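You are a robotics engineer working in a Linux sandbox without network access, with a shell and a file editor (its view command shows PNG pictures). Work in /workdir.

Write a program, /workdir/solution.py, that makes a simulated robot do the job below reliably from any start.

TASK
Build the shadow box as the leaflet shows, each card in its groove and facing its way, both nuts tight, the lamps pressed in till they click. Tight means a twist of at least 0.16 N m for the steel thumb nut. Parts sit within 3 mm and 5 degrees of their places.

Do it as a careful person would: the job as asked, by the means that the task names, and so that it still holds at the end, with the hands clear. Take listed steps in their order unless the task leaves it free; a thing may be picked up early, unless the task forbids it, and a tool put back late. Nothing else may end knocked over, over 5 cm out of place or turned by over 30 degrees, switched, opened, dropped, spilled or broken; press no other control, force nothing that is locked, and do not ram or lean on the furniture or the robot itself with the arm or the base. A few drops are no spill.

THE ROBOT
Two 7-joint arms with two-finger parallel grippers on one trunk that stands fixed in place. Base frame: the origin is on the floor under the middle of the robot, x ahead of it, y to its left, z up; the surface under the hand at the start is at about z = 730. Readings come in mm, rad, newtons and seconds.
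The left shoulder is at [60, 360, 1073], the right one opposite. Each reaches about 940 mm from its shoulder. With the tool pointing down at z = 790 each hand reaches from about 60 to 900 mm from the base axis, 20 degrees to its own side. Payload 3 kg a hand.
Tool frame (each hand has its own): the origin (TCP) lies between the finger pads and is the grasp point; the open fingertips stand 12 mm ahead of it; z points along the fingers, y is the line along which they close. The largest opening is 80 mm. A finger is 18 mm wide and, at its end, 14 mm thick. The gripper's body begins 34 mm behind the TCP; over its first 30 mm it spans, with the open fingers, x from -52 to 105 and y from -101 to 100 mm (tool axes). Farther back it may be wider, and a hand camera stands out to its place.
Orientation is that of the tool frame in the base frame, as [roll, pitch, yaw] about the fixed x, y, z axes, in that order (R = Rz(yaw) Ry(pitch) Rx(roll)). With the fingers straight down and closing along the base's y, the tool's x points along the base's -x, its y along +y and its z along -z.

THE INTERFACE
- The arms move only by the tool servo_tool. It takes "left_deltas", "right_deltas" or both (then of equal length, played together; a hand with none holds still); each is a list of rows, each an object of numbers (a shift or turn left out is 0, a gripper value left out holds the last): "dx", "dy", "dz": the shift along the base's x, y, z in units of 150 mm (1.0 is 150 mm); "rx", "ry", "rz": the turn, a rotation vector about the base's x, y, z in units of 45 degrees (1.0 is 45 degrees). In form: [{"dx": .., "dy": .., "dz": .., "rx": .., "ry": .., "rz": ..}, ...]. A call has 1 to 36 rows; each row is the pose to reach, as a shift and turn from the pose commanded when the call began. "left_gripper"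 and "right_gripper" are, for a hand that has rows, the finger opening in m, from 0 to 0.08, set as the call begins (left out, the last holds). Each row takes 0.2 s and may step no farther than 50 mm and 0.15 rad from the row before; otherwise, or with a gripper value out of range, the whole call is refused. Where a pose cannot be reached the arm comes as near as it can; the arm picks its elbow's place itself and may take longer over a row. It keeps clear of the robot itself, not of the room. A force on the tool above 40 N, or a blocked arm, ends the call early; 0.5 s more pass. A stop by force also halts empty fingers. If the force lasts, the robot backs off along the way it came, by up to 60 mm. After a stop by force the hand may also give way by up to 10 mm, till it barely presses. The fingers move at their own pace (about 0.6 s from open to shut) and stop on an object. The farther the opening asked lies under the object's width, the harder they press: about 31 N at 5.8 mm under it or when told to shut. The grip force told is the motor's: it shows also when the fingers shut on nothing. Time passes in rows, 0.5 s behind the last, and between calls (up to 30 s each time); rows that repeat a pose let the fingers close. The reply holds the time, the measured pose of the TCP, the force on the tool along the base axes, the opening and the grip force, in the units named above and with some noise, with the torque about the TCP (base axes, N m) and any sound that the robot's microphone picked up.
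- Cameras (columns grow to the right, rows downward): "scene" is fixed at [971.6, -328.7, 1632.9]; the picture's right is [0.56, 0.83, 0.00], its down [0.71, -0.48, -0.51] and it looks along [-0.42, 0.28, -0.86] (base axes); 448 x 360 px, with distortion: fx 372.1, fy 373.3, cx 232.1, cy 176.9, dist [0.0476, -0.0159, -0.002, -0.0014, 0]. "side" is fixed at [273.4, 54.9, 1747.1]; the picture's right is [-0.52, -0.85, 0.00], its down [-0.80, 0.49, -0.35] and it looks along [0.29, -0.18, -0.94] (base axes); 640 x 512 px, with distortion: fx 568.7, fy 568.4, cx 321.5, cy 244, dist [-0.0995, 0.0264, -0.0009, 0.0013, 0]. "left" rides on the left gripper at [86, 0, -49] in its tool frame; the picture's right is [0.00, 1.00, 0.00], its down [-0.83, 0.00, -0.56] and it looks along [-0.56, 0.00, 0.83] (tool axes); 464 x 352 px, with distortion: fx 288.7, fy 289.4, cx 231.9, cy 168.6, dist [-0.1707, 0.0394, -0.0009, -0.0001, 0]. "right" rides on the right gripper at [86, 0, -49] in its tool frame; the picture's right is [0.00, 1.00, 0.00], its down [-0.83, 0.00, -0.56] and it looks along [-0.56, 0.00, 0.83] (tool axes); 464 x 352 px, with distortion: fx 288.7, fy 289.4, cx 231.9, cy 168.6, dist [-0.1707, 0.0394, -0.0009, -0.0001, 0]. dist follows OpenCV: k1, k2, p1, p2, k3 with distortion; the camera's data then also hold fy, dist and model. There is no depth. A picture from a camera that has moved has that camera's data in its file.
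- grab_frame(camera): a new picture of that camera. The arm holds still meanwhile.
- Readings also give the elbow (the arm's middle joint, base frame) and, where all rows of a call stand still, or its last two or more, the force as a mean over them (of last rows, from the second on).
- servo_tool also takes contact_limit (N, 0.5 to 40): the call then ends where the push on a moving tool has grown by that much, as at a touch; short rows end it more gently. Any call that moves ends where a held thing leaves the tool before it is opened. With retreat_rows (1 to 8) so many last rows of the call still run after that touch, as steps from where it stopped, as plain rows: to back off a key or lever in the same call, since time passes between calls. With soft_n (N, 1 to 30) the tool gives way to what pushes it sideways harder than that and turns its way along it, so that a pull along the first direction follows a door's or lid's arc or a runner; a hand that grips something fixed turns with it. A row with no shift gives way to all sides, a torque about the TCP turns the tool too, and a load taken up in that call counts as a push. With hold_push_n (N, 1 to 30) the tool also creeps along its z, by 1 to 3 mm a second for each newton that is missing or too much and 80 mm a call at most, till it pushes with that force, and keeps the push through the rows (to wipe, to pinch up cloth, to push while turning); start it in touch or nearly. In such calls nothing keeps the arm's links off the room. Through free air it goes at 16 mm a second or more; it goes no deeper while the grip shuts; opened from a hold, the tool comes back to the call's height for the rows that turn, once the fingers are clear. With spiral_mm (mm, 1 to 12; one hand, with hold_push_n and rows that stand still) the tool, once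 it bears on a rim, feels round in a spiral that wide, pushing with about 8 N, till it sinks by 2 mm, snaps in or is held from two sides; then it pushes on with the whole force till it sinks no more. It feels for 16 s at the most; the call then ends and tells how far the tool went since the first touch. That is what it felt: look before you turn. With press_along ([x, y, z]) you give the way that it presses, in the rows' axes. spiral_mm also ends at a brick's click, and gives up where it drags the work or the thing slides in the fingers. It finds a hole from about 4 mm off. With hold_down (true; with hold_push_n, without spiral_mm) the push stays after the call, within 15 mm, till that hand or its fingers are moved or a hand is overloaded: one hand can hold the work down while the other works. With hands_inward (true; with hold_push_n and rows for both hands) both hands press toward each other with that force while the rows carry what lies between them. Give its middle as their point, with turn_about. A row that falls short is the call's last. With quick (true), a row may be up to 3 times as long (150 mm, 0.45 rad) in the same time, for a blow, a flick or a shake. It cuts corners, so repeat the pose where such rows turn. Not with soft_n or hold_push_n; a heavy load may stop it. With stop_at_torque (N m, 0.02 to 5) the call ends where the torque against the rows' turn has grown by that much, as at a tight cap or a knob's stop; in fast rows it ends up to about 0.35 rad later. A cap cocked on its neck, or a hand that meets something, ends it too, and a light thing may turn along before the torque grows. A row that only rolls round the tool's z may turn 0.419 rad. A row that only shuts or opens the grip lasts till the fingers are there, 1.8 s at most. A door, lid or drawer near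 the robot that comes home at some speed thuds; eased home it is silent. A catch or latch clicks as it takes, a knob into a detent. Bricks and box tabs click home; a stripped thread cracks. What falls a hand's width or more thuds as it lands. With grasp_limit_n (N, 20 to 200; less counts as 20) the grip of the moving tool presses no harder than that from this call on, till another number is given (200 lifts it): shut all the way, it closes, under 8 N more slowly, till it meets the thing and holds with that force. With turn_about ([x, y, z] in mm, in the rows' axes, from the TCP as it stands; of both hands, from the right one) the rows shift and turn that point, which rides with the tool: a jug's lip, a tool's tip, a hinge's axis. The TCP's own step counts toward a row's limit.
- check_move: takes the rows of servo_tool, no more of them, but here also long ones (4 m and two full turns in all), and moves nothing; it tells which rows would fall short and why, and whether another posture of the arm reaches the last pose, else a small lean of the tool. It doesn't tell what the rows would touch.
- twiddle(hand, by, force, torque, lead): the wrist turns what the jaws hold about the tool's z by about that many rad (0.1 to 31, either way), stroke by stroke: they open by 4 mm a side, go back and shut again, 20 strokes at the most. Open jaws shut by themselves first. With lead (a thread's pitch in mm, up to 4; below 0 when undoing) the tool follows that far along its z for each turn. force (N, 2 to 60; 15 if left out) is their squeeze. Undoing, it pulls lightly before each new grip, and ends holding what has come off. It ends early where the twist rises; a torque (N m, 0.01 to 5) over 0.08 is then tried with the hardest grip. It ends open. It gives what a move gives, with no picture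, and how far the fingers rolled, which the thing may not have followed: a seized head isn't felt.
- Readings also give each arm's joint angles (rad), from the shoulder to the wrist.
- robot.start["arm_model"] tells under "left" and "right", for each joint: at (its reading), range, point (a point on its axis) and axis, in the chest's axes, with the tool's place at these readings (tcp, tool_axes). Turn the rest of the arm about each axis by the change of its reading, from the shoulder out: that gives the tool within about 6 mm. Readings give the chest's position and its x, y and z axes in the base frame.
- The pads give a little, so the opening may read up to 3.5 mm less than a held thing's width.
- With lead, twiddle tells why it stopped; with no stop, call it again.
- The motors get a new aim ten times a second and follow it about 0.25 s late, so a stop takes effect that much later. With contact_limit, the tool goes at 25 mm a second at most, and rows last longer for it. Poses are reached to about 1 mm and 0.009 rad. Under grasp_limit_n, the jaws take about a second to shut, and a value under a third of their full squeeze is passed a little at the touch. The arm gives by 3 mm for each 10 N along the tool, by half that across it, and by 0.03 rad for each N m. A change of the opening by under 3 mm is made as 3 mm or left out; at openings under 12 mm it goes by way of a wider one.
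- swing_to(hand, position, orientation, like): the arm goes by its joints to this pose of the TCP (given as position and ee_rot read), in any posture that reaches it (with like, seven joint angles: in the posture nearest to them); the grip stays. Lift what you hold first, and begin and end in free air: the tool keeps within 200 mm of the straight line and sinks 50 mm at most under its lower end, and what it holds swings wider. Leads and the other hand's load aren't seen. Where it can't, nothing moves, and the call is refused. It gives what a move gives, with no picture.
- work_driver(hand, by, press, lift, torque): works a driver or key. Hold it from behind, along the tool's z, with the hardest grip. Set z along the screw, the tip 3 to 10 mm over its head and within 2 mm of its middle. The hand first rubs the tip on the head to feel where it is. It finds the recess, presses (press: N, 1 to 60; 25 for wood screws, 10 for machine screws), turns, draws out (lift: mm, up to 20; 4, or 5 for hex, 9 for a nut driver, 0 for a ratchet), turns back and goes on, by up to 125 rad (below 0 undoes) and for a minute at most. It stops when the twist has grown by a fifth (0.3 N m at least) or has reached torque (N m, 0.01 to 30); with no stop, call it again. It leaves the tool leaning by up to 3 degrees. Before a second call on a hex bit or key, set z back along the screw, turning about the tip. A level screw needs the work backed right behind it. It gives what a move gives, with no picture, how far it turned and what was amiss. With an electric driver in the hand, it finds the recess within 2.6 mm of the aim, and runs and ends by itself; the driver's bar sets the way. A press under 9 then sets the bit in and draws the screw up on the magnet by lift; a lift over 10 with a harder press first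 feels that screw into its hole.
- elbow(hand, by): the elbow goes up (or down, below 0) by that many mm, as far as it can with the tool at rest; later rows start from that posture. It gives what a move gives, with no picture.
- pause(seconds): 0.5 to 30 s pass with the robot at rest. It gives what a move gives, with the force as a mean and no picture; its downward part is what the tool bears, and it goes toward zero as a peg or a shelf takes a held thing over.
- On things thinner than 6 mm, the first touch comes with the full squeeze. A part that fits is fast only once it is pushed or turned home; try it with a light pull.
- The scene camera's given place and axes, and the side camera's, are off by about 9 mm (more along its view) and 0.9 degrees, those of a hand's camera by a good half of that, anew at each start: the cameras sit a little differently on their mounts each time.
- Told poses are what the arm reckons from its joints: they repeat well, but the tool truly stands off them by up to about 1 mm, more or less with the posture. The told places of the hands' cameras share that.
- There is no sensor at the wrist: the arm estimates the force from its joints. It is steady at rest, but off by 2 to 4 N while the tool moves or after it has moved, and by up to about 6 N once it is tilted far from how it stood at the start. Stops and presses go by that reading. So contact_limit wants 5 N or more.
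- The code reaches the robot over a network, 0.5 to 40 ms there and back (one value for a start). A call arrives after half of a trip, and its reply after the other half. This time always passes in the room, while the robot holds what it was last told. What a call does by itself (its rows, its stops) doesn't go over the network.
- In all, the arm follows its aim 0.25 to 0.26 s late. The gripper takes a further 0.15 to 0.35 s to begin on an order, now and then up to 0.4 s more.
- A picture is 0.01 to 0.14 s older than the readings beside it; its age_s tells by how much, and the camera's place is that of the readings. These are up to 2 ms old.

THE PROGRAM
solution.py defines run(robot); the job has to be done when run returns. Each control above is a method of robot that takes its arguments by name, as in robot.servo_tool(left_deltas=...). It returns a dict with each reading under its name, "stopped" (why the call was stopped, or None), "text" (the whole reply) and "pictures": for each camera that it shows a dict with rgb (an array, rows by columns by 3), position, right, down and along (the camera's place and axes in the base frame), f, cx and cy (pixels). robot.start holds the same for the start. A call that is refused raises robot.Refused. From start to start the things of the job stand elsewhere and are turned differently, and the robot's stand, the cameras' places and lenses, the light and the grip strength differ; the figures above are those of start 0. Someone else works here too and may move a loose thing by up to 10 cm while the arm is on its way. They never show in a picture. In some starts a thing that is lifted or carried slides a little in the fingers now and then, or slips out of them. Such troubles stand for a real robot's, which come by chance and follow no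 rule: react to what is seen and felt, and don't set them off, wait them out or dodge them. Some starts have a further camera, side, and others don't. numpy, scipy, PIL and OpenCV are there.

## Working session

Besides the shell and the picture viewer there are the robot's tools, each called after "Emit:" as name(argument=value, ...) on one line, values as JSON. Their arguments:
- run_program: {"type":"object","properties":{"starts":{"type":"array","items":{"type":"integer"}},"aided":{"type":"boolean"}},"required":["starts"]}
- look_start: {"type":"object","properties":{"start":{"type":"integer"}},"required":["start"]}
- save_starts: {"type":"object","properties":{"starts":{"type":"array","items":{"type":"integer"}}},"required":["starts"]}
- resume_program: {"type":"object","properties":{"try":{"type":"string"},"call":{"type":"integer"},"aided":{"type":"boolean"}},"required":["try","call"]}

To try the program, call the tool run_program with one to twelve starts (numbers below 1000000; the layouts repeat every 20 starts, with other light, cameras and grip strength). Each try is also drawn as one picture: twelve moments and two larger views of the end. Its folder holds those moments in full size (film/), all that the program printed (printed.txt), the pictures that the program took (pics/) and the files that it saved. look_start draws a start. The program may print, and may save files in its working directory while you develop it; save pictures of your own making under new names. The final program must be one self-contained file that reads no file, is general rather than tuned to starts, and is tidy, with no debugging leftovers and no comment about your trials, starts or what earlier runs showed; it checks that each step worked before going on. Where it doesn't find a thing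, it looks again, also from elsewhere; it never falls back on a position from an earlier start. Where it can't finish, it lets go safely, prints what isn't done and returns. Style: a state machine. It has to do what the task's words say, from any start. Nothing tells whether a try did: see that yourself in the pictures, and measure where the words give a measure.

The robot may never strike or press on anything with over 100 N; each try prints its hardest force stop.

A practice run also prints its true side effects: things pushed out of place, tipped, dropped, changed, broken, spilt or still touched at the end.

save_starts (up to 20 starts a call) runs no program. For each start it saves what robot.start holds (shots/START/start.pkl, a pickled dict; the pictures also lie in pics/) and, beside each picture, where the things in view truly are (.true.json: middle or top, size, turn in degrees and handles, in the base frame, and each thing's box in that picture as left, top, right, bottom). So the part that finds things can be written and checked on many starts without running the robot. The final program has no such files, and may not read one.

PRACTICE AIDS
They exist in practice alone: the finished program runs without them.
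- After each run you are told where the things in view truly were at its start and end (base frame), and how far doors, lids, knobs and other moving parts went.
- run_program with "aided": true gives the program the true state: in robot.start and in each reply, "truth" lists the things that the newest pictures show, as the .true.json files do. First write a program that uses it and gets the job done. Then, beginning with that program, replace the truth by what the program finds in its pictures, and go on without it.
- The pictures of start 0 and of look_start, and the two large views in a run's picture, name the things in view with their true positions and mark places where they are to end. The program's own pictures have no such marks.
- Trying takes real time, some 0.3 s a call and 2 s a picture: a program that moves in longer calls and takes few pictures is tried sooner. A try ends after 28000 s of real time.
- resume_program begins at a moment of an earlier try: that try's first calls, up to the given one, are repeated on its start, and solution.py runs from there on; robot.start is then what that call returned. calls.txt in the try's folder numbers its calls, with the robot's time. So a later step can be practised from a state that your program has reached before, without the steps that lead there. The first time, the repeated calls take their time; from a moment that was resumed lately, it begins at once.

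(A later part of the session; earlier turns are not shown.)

```bash
cd /workdir && cat src/d1_case.py src/d2_parts.py src/d3_cards.py
```

```text
# ---------------------------------------------------------------- finding the case

def wood_map(view):
    """A picture that is 1 on wood and -1 on grey or white."""
    warm = warmth(cv2.GaussianBlur(view.rgb, (0, 0), 1.0))
    levels = np.clip(warm[view.free > 0] * 500 + 64, 0, 255).astype(np.uint8)
    middle = (cv2.threshold(levels, 0, 1, cv2.THRESH_OTSU)[0] - 64) / 500
    return np.clip((warm - middle) / 0.04, -1, 1).astype(np.float32) * view.free


def mean_wood(views, points):
    pixels = [view.project(points) for view in views]
    seen = sum(View.pick(view.free, p) for view, p in zip(views, pixels))
    return sum(View.pick(wood_map(view), p) for view, p in zip(views, pixels)) / np.maximum(seen, 1)


def find_board(views, table_z=730.0):
    """The rough board frame from views in the base frame, and how well it fits (up to 1)."""
    board_z, cell = table_z + 9, 4.0
    xs, ys = np.arange(100, 1000, cell), np.arange(-640, 640, cell)
    areas = {0: [(1.0, -70, 70, -80, 80), (-1.0, -186, -90, -310, 130), (-0.3, -90, -25, -315, -95),
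                 (0.5, -215, -197, -310, 130), (0.3, -186, 100, -345, -325)],
             108: [(1.0, -70, 70, -80, 80), (-0.5, 78, 100, -80, 80), (-0.3, -70, 70, 88, 104), (-0.3, -70, 70, -104, -88)]}
    maps = {z: mean_wood(views, plane(xs, ys, board_z + z)) for z in areas}
    reach = np.arange(-380, 381, cell)
    best = (-1.0, None)
    for yaw in range(-44, 45, 2):
        x, y, _ = np.moveaxis(Frame(yaw=yaw).inward(plane(reach, reach, 0)), -1, 0)
        score = 0
        for z, patches in areas.items():
            masks = [(weight, (x > x0) & (x < x1) & (y > y0) & (y < y1)) for weight, x0, x1, y0, y1 in patches]
            score = score + cv2.filter2D(maps[z], -1, sum(weight * mask / mask.sum() for weight, mask in masks),
                                         borderType=cv2.BORDER_CONSTANT)
        score /= sum(abs(patch[0]) for patches in areas.values() for patch in patches)
        i, j = np.unravel_index(score.argmax(), score.shape)
        if score[i, j] > best[0]:
            best = (score[i, j], Frame(xs[i], ys[j], board_z, yaw))
    return best[1], best[0]


def block_edges(half_x, half_y, bottom, top, piece=24.0):
    """Short pieces of a block's edges: their two ends, and the normals of the two faces that meet there."""
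    middle, half = vec(0, 0, (top + bottom) / 2), vec(half_x, half_y, (top - bottom) / 2)
    pieces = []
    for along in range(3):
        first, second = np.delete(np.eye(3), along, 0)
        cuts = np.linspace(3 - half[along], half[along] - 3, int(2 * half[along] / piece) + 1)
        for a, b, (t0, t1) in itertools.product((first, -first), (second, -second), zip(cuts, cuts[1:])):
            base = middle + (a + b) * half
            pieces.append([base + t0 * np.eye(3)[along], base + t1 * np.eye(3)[along], a, b])
    return np.array(pieces)


def case_edges():
    edges = block_edges(73, 84, 0, 111)
    x, y, z = edges[:, :2].mean(1).T
    open_front, behind_cleat = (x < -72) & (z > 110), (z < 1) & (np.minimum(abs(x), abs(y)) < 45)
    return edges[~open_front & ~behind_cleat]


def measure_edges(view, edges, span, by_wood):
    """Looks up to span pixels across each visible edge piece for the real edge.

    Returns the pieces' middles, their normals in the picture and where along these the edge lies.
    """
    middles = edges[:, :2].mean(1)
    toward = view.position - middles
    facing = np.einsum('nkj,nj->nk', edges[:, 2:], toward) / np.linalg.norm(toward, axis=1)[:, None]
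    outline = (facing.max(1) > 0) & (facing.min(1) < 0)
    keep = (outline if by_wood else facing.max(1) > 0) & (np.abs(facing).min(1) > 0.06)
    edges, middles = edges[keep], middles[keep]
    along = view.project(edges[:, :1] + np.linspace(0, 1, 9)[:, None] * (edges[:, 1:2] - edges[:, :1]))
    normals = (along[:, -1] - along[:, 0])[:, ::-1] * vec(1, -1)
    length = np.linalg.norm(normals, axis=1)
    outward = view.project(middles + edges[:, 2:].sum(1)) - along[:, 4]
    normals *= (np.sign((normals * outward).sum(1)) / np.maximum(length, 1e-6))[:, None]
    offsets = np.arange(-span - 2, span + 2.1, 0.5)
    rgb, free = view.colours(along[:, :, None] + offsets[:, None] * normals[:, None, None])
    profile = rgb.mean(1)
    if by_wood:
        strength = -ndimage.gaussian_filter1d(warmth(profile), 2, 1, order=1) / 0.004
    else:
        slope = ndimage.gaussian_filter1d(profile, 1.5, 1, order=1)
        strength = np.linalg.norm(slope, axis=-1) / (0.02 * profile.mean((1, 2))[:, None] + 0.3)
    rows, peak = np.arange(len(edges)), strength[:, 4:-4].argmax(1) + 4
    before, top, after = (strength[rows, peak + k] for k in (-1, 0, 1))
    good = (top > 1) & (top >= np.maximum(before, after)) & free.all((1, 2)) & (length > 6)
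    offset = offsets[peak] + 0.25 * (before - after) / np.minimum(before - 2 * top + after, -1e-6)
    return middles[good], normals[good], ((normals * along[:, 4]).sum(1) + offset)[good]


def fit_edges(views, edges, frame, mount_error, spread, spans):
    """Moves a frame, and the camera on its mount, till the edges lie on those in the pictures.

    spread: how far x, y, z, yaw and the six mount errors may be off. Returns the frame, the mount
    error and the share of the measured edge pieces that agree.
    """
    def settle(values):
        change = values * spread
        found, error = frame.moved(*change[:4]), mount_error + change[4:]
        for view in views:
            view.place(found, error)
        return found, error

    def misses(values):
        settle(values)
        return np.concatenate([(view.project(points) * normals).sum(1) - seen
                               for view, (points, normals, seen) in zip(views, marks)])

    values = np.zeros(10)
    for span in spans:
        settle(values)
        marks = [measure_edges(view, edges, span, by_wood=span > 4) for view in views]
        values = least_squares(lambda v: np.r_[misses(v), 0.3 * v], values, loss='cauchy', f_scale=span / 5).x
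    agreeing = np.abs(misses(values)) < 1
    return *settle(values), agreeing.sum() / max(len(agreeing), 8 * len(views))


def calibrate(views, frame, mount_error):
    """The exact board frame and the camera's error on its mount, from views all round the case."""
    spread = vec(10, 10, 5, 3, 5, 5, 5, 8, 8, 8)
    return fit_edges(views, case_edges(), frame, mount_error, spread, (20, 12, 6, 3, 2, 2))


# ---------------------------------------------------------------- finding the loose parts

class Part:
    """A nut, or a lamp on its side: 'at' is the middle of the nut or of the lamp's head, 'yaw' the stem's way."""

    def __init__(self, kind, at, yaw=0.0, score=0.0):
        self.kind, self.at, self.yaw, self.score = kind, vec(*at[:2], 0), yaw, score

    def solids(self):
        if self.kind == 'nut':
            return [solid(*self.at[:2], 0, 0, 13, radius=12.5)]
        stem = self.at + 17.5 * heading(self.yaw)
        return [solid(*self.at[:2], 10, 11, 22, self.yaw), solid(*stem[:2], 7.5, 0, 16, self.yaw, 5)]


def part_solids(parts):
    return [block for part in parts for block in part.solids()]


def circle(count):
    angles = np.linspace(0, 2 * np.pi, count, endpoint=False)
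    return np.c_[np.cos(angles), np.sin(angles), 0 * angles]


def shifts(reach, step):
    ticks = np.arange(-reach, reach + step / 2, step)
    return plane(ticks, ticks, 0).reshape(-1, 3)


def contrast(view, image, points, normals, moves, width, cap):
    """For each move of an outline and each of its points, by how much the image is higher outside than inside."""
    outside, inside = (view.project(points + side * width * normals + moves[:, None]) for side in (1, -1))
    free = View.pick(view.free, outside) * View.pick(view.free, inside)
    return np.tanh((View.pick(image, outside) - View.pick(image, inside)) / cap) * free


def fit_hole(view, middle, radius, reach):
    """The middle of a dark, level hole near a point, and how clear it is (up to 1)."""
    ring = circle(24)
    for span, step, width in ((reach, 0.75, 1.8), (0.8, 0.1, 1.2)):
        moves = shifts(span, step)
        score = contrast(view, view.light, middle + radius * ring, ring, moves, width, 0.8)
        best = score.mean(1).argmax()
        middle = middle + moves[best]
    return middle, np.sort(score[best])[:12].mean()


def fit_nut(view, at):
    middle, score = fit_hole(view, vec(*at[:2], 13), 3.25, 2.25)
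    return Part('nut', middle, 0.0, score)


def lamp_outlines(view, at, yaw):
    """Points and outward normals on the outlines of a lamp's head and stem, at the height of its axis."""
    ring, hulls, outlines = circle(20)[:, [2, 0, 1]], [], []
    for sections in (((-10, 10), (-8.5, 11), (10, 11)), ((10, 4.75), (25.5, 4.75), (28.7, 3.3), (30, 0))):
        body = Frame(*at[:2], 11, yaw).outward(np.vstack([radius * ring + vec(x, 0, 0) for x, radius in sections]))
        rays = body - view.position
        flat = view.position + rays * (11 - view.position[2]) / rays[:, 2:]
        hulls.append(cv2.convexHull(flat[:, :2].astype(np.float32))[:, 0])
    for hull, other in zip(hulls, hulls[::-1]):
        loop = np.r_[hull, hull[:1]].astype(float)
        run = np.r_[0, np.linalg.norm(np.diff(loop, axis=0), axis=1).cumsum()]
        points = np.stack([np.interp(np.linspace(0, run[-1], 32, endpoint=False), run, c) for c in loop.T], 1)
        tangents = np.roll(points, -1, 0) - np.roll(points, 1, 0)
        normals = np.c_[tangents[:, 1], -tangents[:, 0], np.zeros(32)] / np.linalg.norm(tangents, axis=1)[:, None]
        own = np.array([cv2.pointPolygonTest(other, tuple(p), True) < -1 for p in points])
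        own |= ~own.any()
        outlines.append((np.c_[points, np.full(32, 11.0)][own], normals[own]))
    return outlines


def fit_lamp(view, at):
    """The lamp whose dark head lies near a point."""
    best = Part('lamp', at, 0.0, -1.0)
    for turn, turn_step, reach, step, width in ((180, 10, 6, 2, 3.0), (10, 2.5, 2, 0.5, 1.5), (2, 1, 0.5, 0.25, 1.2)):
        moves, rough, best = shifts(reach, step), best, Part('lamp', at, 0.0, -1.0)
        for yaw in rough.yaw + np.arange(-turn, turn + 0.1, turn_step):
            head, stem = lamp_outlines(view, rough.at, yaw)
            score = (contrast(view, view.light, *head, moves, width, 0.5).mean(1)
                     - contrast(view, view.cream, *stem, moves, width, 0.7).mean(1)) / 2
            if score.max() > best.score:
                best = Part('lamp', rough.at + moves[score.argmax()], wrap(yaw), score.max())
    return best


def beyond(image, way):
    """A map of what lies a step away from each cell."""
    return np.roll(image, tuple(-np.round(way[:2]).astype(int)), (0, 1))


def disc(radius):
    return cv2.getStructuringElement(cv2.MORPH_ELLIPSE, (2 * radius + 1, 2 * radius + 1))


def hole_map(light):
    return np.min([beyond(light, 7.5 * way) for way in circle(8)], 0) - light


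def lamp_map(light, cream):
    """High where a dark head has a cream stem on some side."""
    head, scores = cv2.dilate(light, disc(4)), []
    light, cream = (cv2.GaussianBlur(image, (0, 0), 1.5) for image in (light, cream))
    for along in circle(24):
        across = vec(-along[1], along[0], 0)
        board = np.mean([beyond(light, 18 * way) for way in (across, -across, -along)], 0)
        stem = beyond(cream, 21 * along) - np.maximum(*(beyond(cream, 21 * along + k * across) for k in (11, -11)))
        scores.append(np.sqrt(np.clip(board - head, 0, 2) * np.clip(stem, 0, 2)))
    return np.max(scores, 0)


def find_parts(views, solids):
    """The nuts and lamps that lie on the board in these views, the clearest first."""
    grid = plane(np.arange(-216, 198), np.arange(-346, 347), 12)
    on_board = np.pad(np.ones(np.subtract(grid.shape[:2], 60)), 30)
    holes, lamps, weights = [], [], []
    for view in views:
        pixels = view.project(grid)
        light = cv2.GaussianBlur(View.pick(view.light, pixels), (0, 0), 1.1)
        free = (View.pick(view.beside(solids), pixels) > 0.999).astype(np.uint8)
        distance = np.linalg.norm(grid - view.position, axis=-1)
        steep = (view.position[2] - 12) / distance
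        holes.append(hole_map(light))
        lamps.append(lamp_map(light, View.pick(view.cream, pixels)))
        weights.append(on_board * cv2.erode(free, disc(8)) * (steep > 0.55) * (200 * steep / distance) ** 4)
    weights, guesses, parts = np.array(weights), [], []
    for fit, images, least in ((fit_lamp, lamps, 0.15), (fit_nut, holes, 0.08)):
        answer = ((weights * images).sum(0) / np.maximum(weights.sum(0), 0.02)).astype(np.float32)
        for _ in range(8):
            i, j = np.unravel_index(answer.argmax(), answer.shape)
            if answer[i, j] < least:
                break
            cv2.circle(answer, (int(j), int(i)), 15, 0, -1)
            guesses.append(fit(views[weights[:, i, j].argmax()], grid[i, j]))
    for part in sorted(guesses, key=lambda guess: -guess.score):
        if part.score > 0.47 and distance_to(part.at, solids + part_solids(parts)) > 9:
            parts.append(part)
    return parts


LID_HOLES = np.array([(55.5, 35, 5), (55.5, -35, 5), (0, 76.5, 3.7), (0, -76.5, 3.7)])


def lid_solids(lid):
    return [solid(*lid.origin[:2], 74, 85, 6, lid.yaw), solid(*lid.outward([-5, 0, 0])[:2], 9, 31, 24, lid.yaw)]


def fit_lid(view, lid, reach, holes=LID_HOLES):
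    """Moves a lid's frame (on its top face) onto its holes; returns it with the number of holes that agree."""
    found = [fit_hole(view, lid.outward([x, y, 0]), radius, reach) for x, y, radius in holes]
    clear = np.array([score > 0.2 for _, score in found])
    if not clear.any():
        return lid, 0
    model, seen = holes[clear, :2] @ [1, 1j], np.array([at for at, _ in found])[clear, :2] @ [1, 1j]
    turn = np.exp(1j * np.angle(((seen - seen.mean()) * np.conj(model - model.mean())).sum() + np.exp(1j * np.radians(lid.yaw))))
    middle = seen.mean() - turn * model.mean()
    agreeing = (np.abs(middle + turn * model - seen) < 1.5).sum()
    return Frame(middle.real, middle.imag, lid.origin[2], np.degrees(np.angle(turn))), agreeing


def find_lid(views, solids):
    """The frame of the lid where it lies on the board, or None."""
    xs, ys, reach = np.arange(-260, 260, 3.0), np.arange(-420, 200, 3.0), np.arange(-135, 136, 3.0)
    pixels = [view.project(plane(xs, ys, 6)) for view in views]
    free = [View.pick(view.beside(solids), p) for view, p in zip(views, pixels)]
    wood = sum(View.pick(wood_map(view), p) * f for view, p, f in zip(views, pixels, free)) / np.maximum(sum(free), 1)
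    guesses = []
    for yaw in range(0, 180, 3):
        edge = (np.abs(Frame(yaw=yaw).inward(plane(reach, reach, 0))[..., :2]) - vec(73, 84)).max(-1)
        inside, rim = edge < 0, (edge > 0) & (edge < 12)
        score = cv2.filter2D(wood, -1, inside / inside.sum() - 0.5 * rim / rim.sum(), borderType=cv2.BORDER_CONSTANT)
        score[(np.abs(xs) > 130)[:, None] | (ys < -290)] = 0
        i, j = np.unravel_index(score.argmax(), score.shape)
        guesses.append((score[i, j], xs[i], ys[j], yaw))
    _, x, y, yaw = max(guesses)
    views = sorted(views, key=lambda view: np.linalg.norm(view.position - vec(x, y, 0)))
    for view, turn in itertools.product(views, (0, 180, 90, 270)):
        lid, agreeing = fit_lid(view, Frame(x, y, 6, yaw + turn), 9)
        if agreeing >= 3:
            return lid
    return None


# ---------------------------------------------------------------- telling the cards apart

# In the order of the leaflet, back groove first. A tint holds the logarithms of brightness, red over
# green and blue over green, less their means over the eight cards.
CARD_TINTS = {'blue card': (-0.52, -0.35, 0.64), 'gold card': (0.23, 0.34, -0.77), 'grey card': (0.19, 0.08, 0.11),
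              'teal card': (-0.26, -1.05, 0.11), 'green card': (-0.35, -0.67, -0.31), 'red card': (-0.70, 1.46, 0.13),
              'white card': (0.60, 0.11, 0.01), 'pane': (0.82, 0.07, 0.08)}
GROOVES = dict(zip(CARD_TINTS, np.arange(35.0, -64, -14)))
SLOTS, RACK_Y = np.arange(-143.0, 110, 36), 215.0


def band_tints(views, x, y, z):
    """The tints seen along a level band of an upright card; one row for each view that sees it well."""
    points = plane([x], y + np.arange(-52, 53, 4), z)[0] + vec(0, 0, 1) * np.array([-2, 0, 2])[:, None, None]
    rows = []
    for view in views:
        toward = view.position - points[1].mean(0)
        rgb, free = view.sample(points + vec(np.sign(toward[0]), 0, 0))
        if free.mean() > 0.5 and 0.15 < abs(toward[0]) / toward[2] < 2:
            red, green, blue = np.log(np.median(rgb[free], 0) + 2)
            rows.append([(red + green + blue) / 3, red - green, blue - green])
    return np.array(rows).reshape(-1, 3)


def tint_gap(first, second):
    return np.linalg.norm((first - second) * vec(0.25, 1, 1), axis=-1)


def match_cards(views):
    """For each card, its slot in the rack and the tint it shows there; None where that is not clear."""
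    rows = [band_tints(views, x, RACK_Y, 93) for x in SLOTS]
    if not all(map(len, rows)):
        return None
    tints = np.array([row.mean(0) for row in rows])
    gaps = tint_gap(np.array(list(CARD_TINTS.values()))[:, None], tints - tints.mean(0))
    cards, slots = linear_sum_assignment(gaps ** 2)
    if gaps[cards, slots].max() > 0.6:
        return None
    return {name: (SLOTS[k], tints[k]) for name, k in zip(CARD_TINTS, slots)}
```

```bash
cd /workdir && cat src/e_space.py src/f_grasp.py
```

```text
# ---------------------------------------------------------------- room for the hand

def box_edges(x, y, z, spacing=7.0):
    ticks = [np.linspace(a, b, int(abs(b - a) / spacing) + 2) for a, b in (x, y, z)]
    points = np.stack(np.meshgrid(*ticks, indexing='ij'), -1).reshape(-1, 3)
    return points[((points == vec(x[0], y[0], z[0])) | (points == vec(x[1], y[1], z[1]))).sum(1) >= 2]


def finger_points(opening):
    half = opening / 2
    return np.vstack([box_edges(x, (side * (half + y[0]), side * (half + y[1])), z, 5) for side in (1, -1)
                      for x, y, z in (((-9, 9), (0, 14), (-8, 12)), ((-10, 10), (10, 26), (-34, -22)))])


def body_points():
    """The gripper's body, its camera and the wrist, in tool axes."""
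    outline = np.array([(28, -91), (71, -65), (94, -49), (106, -67), (83, -82)], float)
    camera = [(x, y, z) for a, b in zip(outline, outline[1:]) for x, z in np.linspace(a, b, 5) for y in (-13, 0, 13)]
    wrist = [(44 * np.cos(a), 44 * np.sin(a), z) for a in np.linspace(0, 2 * np.pi, 16, endpoint=False)
             for z in np.linspace(-107, -250, 7)]
    return np.vstack([box_edges((-20, 20), (-103, 103), (-107, -34), 10), box_edges((-7, 7), (-103, 103), (-34, -34), 10),
                      box_edges((-52, -28), (-16, 16), (-80, -44)), box_edges((-30, 30), (-90, 90), (-150, -110), 20),
                      camera, wrist])


BODY = body_points()


def solid(x, y, half_x, half_y, top, yaw=0.0, radius=0.0):
    """An upright block on the board, with its outline grown by a radius."""
    return Frame(x, y, top, yaw), vec(half_x, half_y), radius


FIXTURES = [solid(0, 0, 74, 85, 117), solid(-5, 0, 9, 31, 135),
            solid(0, 0, 83, 26, 8), solid(0, 0, 26, 94, 8),
            solid(0, 76.5, 0, 0, 131, radius=13), solid(0, -76.5, 0, 0, 131, radius=13),
            solid(-17, 152.5, 159, 8, 30), solid(-17, 277.5, 159, 8, 30),
            solid(-106, -220, 0, 0, 22, radius=12), solid(-106, -280, 0, 0, 22, radius=12),
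            solid(0, -640, 300, 305, 25), solid(166, -640, 25, 300, 50)]
CARDS_IN_RACK = solid(-17, 215, 128, 69, 100)


def distance_to(points, solids):
    """How far each point stands off the solids and the leaflet."""
    x, y, z = np.moveaxis(points, -1, 0)
    gap = np.maximum.reduce([(169 + 0.577 * z - x) * 0.866, np.abs(y) - 210, z - 265])
    for frame, half, radius in solids:
        local = frame.inward(points)
        out = np.abs(local[..., :2]) - half
        beside = np.linalg.norm(np.maximum(out, 0), axis=-1) + np.minimum(out.max(-1), 0) - radius
        gap = np.minimum(gap, np.maximum(beside, local[..., 2]))
    return gap


def hand_room(pose, opening, solids):
    """The least gap round the hand at a pose; the way straight up from it is at least as free."""
    axes = attitude(pose)
    body, fingers = BODY @ axes.T + pose[:3], finger_points(opening) @ axes.T + pose[:3]
    return min(distance_to(np.r_[body, fingers], solids).min(), body[:, 2].min() + 4)


def reachable(arm, pose, solids, least=0.1):
    """Whether the joints reach a pose with ease, with the forearm clear of everything."""
    joints = arm.joints(pose)
    if arm.linkage.margin(joints) < least:
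        return False
    points = arm.frame.inward(arm.linkage.forward(joints)[2])
    forearm = np.r_[np.linspace(points[3], points[5], 5), [(points[5] + points[6]) / 2]]
    return min(distance_to(forearm, solids).min(), forearm[:, 2].min()) > 80


def route(arm, pose, solids, level):
    """Waypoints to a pose: straight up to a level, across, straight down. None if there is no way."""
    start = arm.goal
    outward = (start[:2] + pose[:2]) / 2 - arm.frame.inward(arm.linkage.shoulder)[:2]
    comfort = outward * (520 / np.linalg.norm(outward) - 1)
    for rise, detour in itertools.product((0, 50, 100), (None, 0, 0.5, 1)):
        way = [at_height(end, max(end[2], level + rise)) for end in (start, pose)]
        if detour is not None:
            middle = (way[0] + way[1]) / 2
            way.insert(1, make_pose(middle[:3] + detour * vec(*comfort, 0), middle[3]))
        between = [p for a, b in zip(way, way[1:]) for p in np.linspace(a, b, 7)[1:-1]] + way[1:]
        if all(hand_room(p, 80, solids) > 10 and reachable(arm, p, solids, 0.05) for p in between):
            return way + [pose]
    return None


# ---------------------------------------------------------------- planning grasps

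LEVEL, CARD_LEVEL = 185.0, 236.0
LAMP_TILT = 45.0


class Grasp:
    """A way to take a thing: the arm, its pose, the thing's width, the opening beforehand and the level to carry at."""

    def __init__(self, arm, pose, width, opening, level=LEVEL):
        self.arm, self.pose, self.width, self.opening, self.level = arm, arm.unwound(pose), width, opening, level

    def at(self, pose):
        return Grasp(self.arm, pose, self.width, self.opening, self.level)

    def room(self, solids):
        return hand_room(self.pose, self.opening, solids)

    def in_reach(self, solids):
        return all(reachable(self.arm, pose, solids) for pose in (self.pose, at_height(self.pose, self.level)))

    def fits(self, solids, room=3.0):
        return self.room(solids) >= room and self.in_reach(solids)


def low_pose(at, yaw, pitch):
    """The pose with the pads round a point and the fingertips just over the board."""
    tilt = np.radians(abs(pitch))
    pose = make_pose(vec(*at[:2], 2 + 12 * np.cos(tilt) + 9 * np.sin(tilt)), yaw, pitch)
    return shifted(pose, -3 * attitude(pose)[:, 2] * vec(1, 1, 0))


def working_grasps(arm, part):
    """Grasps from which a part goes straight into the box.

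    A nut is taken upright. A lamp is taken leaning over its head, so that its stem points down
    once the hand leans as far the other way.
    """
    if part.kind == 'lamp':
        return [Grasp(arm, low_pose(part.at, part.yaw + 180, LAMP_TILT), 22, 34)]
    return [Grasp(arm, low_pose(part.at, yaw, 0), 25, 37) for yaw in range(0, 360, 10)]


def other_grasps(arm, part):
    """Grasps that are only good for moving a part into the open, each with what speaks against it."""
    if part.kind == 'nut':
        ways = [(0, turn, 25, 37, 0) for turn in range(0, 360, 10)]
    else:
        ways = [(10, turn, 40, 50, 6) for turn in (90, -90)]
        ways += [(along, end + skew, width, opening + abs(skew) / 4, cost + abs(skew) / 6)
                 for along, width, opening, cost in ((0, 22, 34, 0), (0, 22, 29, 2.5), (22, 9.5, 19, 4))
                 for end in (0, 180) for skew in (0, 15, -15, 30, -30)]
    return [(Grasp(arm, low_pose(part.at + along * heading(part.yaw), part.yaw + turn, pitch), width, opening),
             cost + abs(pitch) / 12)
            for along, turn, width, opening, cost in ways for pitch in (0, 12, -12, 24, -24, -32, 35, 45, 50)]


def best_grasp(choices, solids):
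    rooms = [grasp.room(solids) for grasp, _ in choices]
    for k in np.argsort([cost - min(room, 10) for room, (_, cost) in zip(rooms, choices)], kind='stable'):
        if rooms[k] >= 2 and choices[k][0].in_reach(solids):
            return choices[k][0]
    return None


def plan_grasp(arms, part, solids):
    """The best grasp on a part, or None, and whether the part can go straight into the box from it."""
    for arm in arms:
        working = [(grasp, abs(grasp.pose[3] - arm.middle_yaw(grasp.pose)) / 90) for grasp in working_grasps(arm, part)]
        grasp = best_grasp(working, solids)
        if grasp and grasp.room(solids) >= 5:
            return grasp, True
        grasp = best_grasp(other_grasps(arm, part), solids)
        if grasp:
            return grasp, False
    return None, False


def plan_set_down(grasp, part, worker, solids):
    """A free place for a held part, if may be one where the worker can take it for the box.

    Returns the release and the part as it will lie.
    """
    in_hand = 90 * np.round((part.yaw - grasp.pose[3]) / 90)
    offset = (part.at - grasp.pose[:3]) @ about_z(grasp.pose[3])
    found = None, None
    for y, x, turn in itertools.product((-215, -260, -170), (60, 100, 10), (0, -30, 30, -60, 60, 180, 150, -90, 90)):
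        moved = Part(part.kind, vec(x, y), 105 + turn)
        yaw = moved.yaw - in_hand
        release = grasp.at(make_pose(moved.at - about_z(yaw) @ offset, yaw, grasp.pose[4]))
        if distance_to(moved.at, solids) > 45 and release.fits(solids, 8):
            if any(second.fits(solids, 8) for second in working_grasps(worker, moved)):
                return release, moved
            found = release, moved
    return found


def card_grasp(arm, x):
    return Grasp(arm, vec(x, RACK_Y, 92, 90 if arm.side == 'right' else -90, 0, 0), 2, 20, CARD_LEVEL)


def lid_grasp(arm, lid, side):
    return Grasp(arm, lid.pose_outward(vec(-5, 0, 14, side, 0, 0)), 16, 36)


def outline(frame, half_x, half_y):
    return frame.outward(box_edges((-half_x, half_x), (-half_y, half_y), (0, 0)))


def plan_lid_move(grasp, lid, solids):
    """A release that leaves the lid lying clear of the way out of the gap, or None."""
    for x, yaw in itertools.product((60, 80, 40, 20, 0), (90, -90)):
        place = Frame(x, -250, 6, yaw)
        release = lid_grasp(grasp.arm, place, grasp.pose[3] - lid.yaw)
        if distance_to(outline(place, 73, 84) - vec(0, 0, 5), solids).min() > 4 and release.fits(solids):
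            return release
    return None


def plan_stroke(arm, part, solids):
    """The two ends of a stroke that pushes a part out of the gap between the case and the leaflet.

    The card is wider than the gap, so it stands slantwise, and the part drifts toward its trailing end.
    """
    points = np.vstack([block.outward(box_corners((-x, x), (-y, y), [0])) + vec(0, radius / 0.6, 0)
                        for block, (x, y), radius in part.solids()])
    for slant in (53, -53) if part.at[0] < 112 else (-53, 53):
        slope = np.tan(np.radians(slant))
        start = (points[:, 1] - slope * (points[:, 0] - 127)).max() + 7
        end = -140 - slope * (part.at[0] - 127)
        first = arm.unwound(vec(127, start, 99.5, slant % 180, 0, 0))
        last = shifted(first, vec(0, end - start, 0))
        edge = outline(Frame(127, start, 8.5, slant), 68, 1)
        if distance_to(edge, solids).min() > 0 and all(reachable(arm, pose, solids) for pose in (first, last)):
            return first, last
    return None


def plan_lamp_entry(grasp, part, socket, solids):
    """The pose at which a held lamp stands upright with its stem 12 mm deep in a socket."""
    head = (part.at + vec(0, 0, 11) - grasp.pose[:3]) @ attitude(grasp.pose)
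    choices = []
    for yaw in range(0, 360, 5):
        pose = make_pose(socket + vec(0, 0, 18), yaw, -LAMP_TILT)
        choices.append((grasp.at(shifted(pose, -attitude(pose) @ head)), abs(wrap(yaw - 115)) / 30))
    return best_grasp(choices, solids)


def plan_view(arm, target, distance, yaw, pitch, solids):
    """A pose in reach that looks at a point, as near to the wanted way of looking as may be."""
    changes = itertools.product((0, 20, -20, 45, -45, 90, -90, 135, -135, 180), (0, -8, 8, -16, 16, -24), (0, 50, 100))
    for turn, lift, farther in sorted(changes, key=lambda c: abs(c[0]) / 20 + abs(c[1]) / 6 + c[2] / 30):
        pose = arm.unwound(viewpoint(target, distance + farther, yaw + turn, pitch + lift))
        if hand_room(pose, 80, solids) > 22 and Grasp(arm, pose, 0, 80, max(pose[2], LEVEL)).in_reach(solids):
            return pose
    return None
```

```bash
cd /workdir && cat dev/spy.py dev/watch.py dev/ex9.py dev/res.py dev/show.py dev/fake.py; cat tmp/t5.py; ls runs
```

```text
# ---------------------------------------------------------------- practice only
import pickle
np.set_printoptions(precision=1,suppress=True,linewidth=170)
class Spy:
    def __init__(s,r):
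        s.r=r; s.start=r.start; s.Refused=r.Refused; s.last=r.start; s.n=0; s.things={}; s.shots=[]; s.tag=''; s.note(r.start)
    def note(s,o):
        if 'clock' in o: s.last=o
        seen={}
        for t in o.get('truth') or []: seen.setdefault(t['name'],[]).append(t)
        for n,ts in seen.items():
            old=s.things.get(n,[])
            if ('nut' in n or 'lamp' in n) and len(ts)==1 and old:
                far=max(old,key=lambda t:np.linalg.norm(np.array(t['centre'])-ts[0]['centre']))
                if np.linalg.norm(np.array(far['centre'])-ts[0]['centre'])>15: ts=ts+[far]
            s.things[n]=ts
    def find(s,name): return [t for n,ts in s.things.items() if name in n for t in ts]
    def save(s): pickle.dump(s.shots,open('shots.pkl','wb'))
    def __getattr__(s,k):
        if k=='log': raise AttributeError(k)
        f=getattr(s.r,k)
        def g(**a):
            o=f(**a); s.n+=1; s.note(o)
            if k=='grab_frame': s.shots.append(dict(name=s.tag,n=s.n,cam=a['camera'],pic=o['pictures'][a['camera']],truth=o.get('truth'),read={k:v for k,v in s.last.items() if k not in('pictures','truth')}))
            if k!='grab_frame' and hasattr(s,'log'):
                h='left' if 'left_deltas' in a or a.get('hand')=='left' else 'right'
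                s.log.write(f"      {s.n} {k[:5]} {h[0]} t{o['clock']} {o[h+'_position']} w{o[h+'_width']} F{o[h+'_contact_force']} {o.get('heard') or ''} {o['stopped'] or ''}\n")
            if o.get('heard'): print('HEARD',s.n,o['clock'],o['heard'])
            return o
        return g
def st(arm,tag=''):
    print(tag,'#',arm.robot.n,'t',arm.reply['clock'],arm.pose,'F',arm.read('contact_force'),'T',np.round(arm.read('torque'),3).tolist(),'w',arm.width,'g',arm.read('grip_force'),'|',arm.reply['stopped'])
def snap(arm,tag,cam=None):
    arm.robot.tag=tag; return arm.robot.grab_frame(camera=cam or arm.side)
def tell(robot,frame,name):
    print('   ',name,[(frame.inward(t['centre']),t['tilt'],t['yaw']) for t in robot.find(name)])
def run(robot):
    robot=Spy(robot)
    try: go(robot)
    finally: robot.save()
# logs every state, tags pictures, stores the job's state for resuming
def _wrap(name):
    f=getattr(Job,name)
    def g(self):
        r=self.robot; r.tag=name+'_'+(self.to_do[0].replace(' ','') if self.to_do else '')
        r.states.append(dict(n=r.n,state=name,blob=_dump(self)))
        r.log.write(f"{r.n} t{r.last['clock']:.0f} real{time.time()-T0:.0f} {name} {self.to_do[:1]}\n"); r.log.flush()
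        return f(self)
    g.__name__=name; setattr(Job,name,g)
def _dump(j):
    F=lambda f: None if f is None else [*f.origin.tolist(),float(f.yaw)]
    P=lambda p: None if p is None else [p.kind,p.at.tolist(),float(p.yaw)]
    h=j.held
    return dict(arms=[(F(a.frame),a.mount_error.tolist()) for a in j.arms],to_do=list(j.to_do),cards={k:(float(a),b.tolist()) for k,(a,b) in (j.cards or {}).items()},
        parts=[P(p) for p in j.parts],lid=F(j.lid),case=F(j.case),at=j.at_work and j.at_work.side,part=P(j.part),
        held=h and [h.arm.side,h.pose.tolist(),h.width,h.opening,h.level])
def _load(j,b):
    F=lambda f: None if f is None else Frame(*f)
    P=lambda p: None if p is None else Part(p[0],vec(*p[1]),p[2])
    for a,(f,e) in zip(j.arms,b['arms']): a.frame,a.mount_error=F(f),vec(*e)
    j.to_do=b['to_do']; j.cards={k:(a,vec(*t)) for k,(a,t) in b['cards'].items()}; j.parts=[P(p) for p in b['parts']]
    j.lid,j.case,j.part=F(b['lid']),F(b['case']),P(b['part']); j.at_work=b['at'] and getattr(j,b['at'])
    h=b['held']; j.held=h and Grasp(getattr(j,h[0]),vec(*h[1]),*h[2:])
import inspect,time
T0=time.time()
for _n,_f in list(vars(Job).items()):
    if inspect.isfunction(_f) and list(inspect.signature(_f).parameters)==['self'] and _n not in('run','park','holding','check_hold','done','solids_on_board','aim_at_lid','choose'): _wrap(_n)
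RESUME=None
def go(robot):
    robot.states=[]; robot.log=open('states.txt','w'); j=Job(robot); j.first=j.find_case
    try:
        if RESUME:
            robot.n=RESUME['n']; _load(j,RESUME['blob']); j.first=getattr(j,RESUME['state'])
        j.run(j.first)
    finally: pickle.dump(robot.states,open('states.pkl','wb'))
# rake only: right hand alone
def _ml(self):
    self.cards={n:(SLOTS[k],vec(0,0,0)) for n,k in zip(CARD_TINTS,(7,4,1,3,6,0,2,5))}
    return self.measure_right
Job.measure_left=_ml
def _tc(self):
    print('parts',[(p.kind,p.at[:2],round(p.yaw)) for p in self.parts],'lid',self.lid.origin,self.lid.yaw); return None
Job.take_card=_tc
# res.py RUN N : builds solution.py that resumes at the state that began after call N
import sys,pickle,glob,os
run=glob.glob(f'/workdir/runs/{sys.argv[1]}*')[0]
s=[s for s in pickle.load(open(run+'/states.pkl','rb')) if s['n']==int(sys.argv[2])][-1]
if len(sys.argv)>3: s['state']=sys.argv[3]
open('/workdir/tmp/resume.py','w').write('RESUME='+repr(s).replace('np.float64','float')+'\n')
os.system('/workdir/mk.sh dev/spy.py dev/watch.py tmp/resume.py'); print(run,s['n'],s['state'],s['blob']['to_do'][:1])
import sys,pickle,cv2,numpy as np,re
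# show.py run regex scale cols [rot]
def sheet(ims,cols,out):
    h=max(i.shape[0] for i in ims); w=max(i.shape[1] for i in ims)
    ims=[cv2.copyMakeBorder(i,0,h-i.shape[0],0,w-i.shape[1],0) for i in ims]
    while len(ims)%cols: ims.append(np.zeros_like(ims[0]))
    cv2.imwrite(out,np.vstack([np.hstack(ims[i:i+cols]) for i in range(0,len(ims),cols)])[:,:,::-1])
def bright(im):
    return np.clip(im.astype(float)*(235/np.percentile(im,99)),0,255).astype(np.uint8)
if __name__=='__main__':
    import glob
    run=glob.glob(f'runs/{sys.argv[1]}*')[0]
    S=pickle.load(open(run+'/shots.pkl','rb'))
    sc=float(sys.argv[3]); ims=[]
    for k,s in enumerate(S):
        if re.fullmatch(sys.argv[2],s['name']):
            im=bright(s['pic']['rgb'])
            if len(sys.argv)>5: im=im[::-1,::-1]
            im=cv2.resize(im,None,fx=sc,fy=sc,interpolation=cv2.INTER_CUBIC)
            cv2.putText(im,f"{k}:{s['name']}",(4,14),0,0.5,(255,255,0),1); ims.append(im)
    sheet(ims,int(sys.argv[4]),'tmp/a.png'); print(len(ims))
exec(open('/workdir/dev/data.py').read())
import json
class Fake:
    def __init__(s,i): s.start=pickle.load(open(f'/workdir/shots/{i}/start.pkl','rb'))
def layout(i):
    th={}
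    for f in glob.glob(f'/workdir/shots/{i}/pics/*.true.json'):
        for t in json.load(open(f))['things']: th[(t['name'],tuple(t['centre']))]=t
    L=list(th.values()); c=[t for t in L if 'case' in t['name']][0]; F=Frame(*c['centre'][:2],739)
    r=Fake(i); A=[Arm(r,'right'),Arm(r,'left')]
    for a in A: a.frame=F
    return F,A,[(k,F.inward(t['centre']),t['yaw']) for t in L for k in('nut','lamp') if k in t['name']]
exec(open('/workdir/dev/fake.py').read())
for i in range(20):
    F,A,T=layout(i); out=[]
    mk=lambda k,c,yaw: Part(k,c-(10*heading(yaw) if k=='lamp' else 0),yaw if k=='lamp' else 0)
    for n,(k,c,y0) in enumerate(T):
        others=[mk(*t) for m,t in enumerate(T) if m!=n and (k=='nut' or t[0]=='lamp')]
        solids=FIXTURES+part_solids(others); o=[]
        if c[0]>80: continue
        for yaw in ([0] if k=='nut' else (y0,y0+28,y0-28)):
            p=mk(k,c,yaw)
            g,w=plan_grasp(A,p,solids)
            if g is None: o.append('NONE'); continue
            s=f"{g.arm.side[0]}{'*' if w else ''}{g.pose[3]:.0f}/{g.pose[4]:.0f}o{g.opening:.0f}r{g.room(solids):.0f}"
            if not w:
                r,m=plan_set_down(g,p,A[0],solids)
                s+='>X' if r is None else f'>{m.yaw}'+('' if any(q.fits(solids,8) for q in working_grasps(A[0],m)) else '!')
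            o.append(s)
        out.append(f"{k}({c[0]:.0f},{c[1]:.0f}) "+' '.join(o))
    print(i,' | '.join(out))
002_start9
003_start3
004_start7
005_start4
006_start4
007_start4
008_start20
008_start22
008_start28
008_start31
008_start35
008_start37
009_start4
010_start40
010_start48
010_start53
010_start55
011_start42
011_start45
011_start47
011_start49
011_start50
011_start51
011_start57
011_start58
011_start60
011_start75
012_start11
012_start2
013_start11
013_start2
014_start19
015_start0
015_start13
015_start15
015_start17
015_start5
015_start6
```

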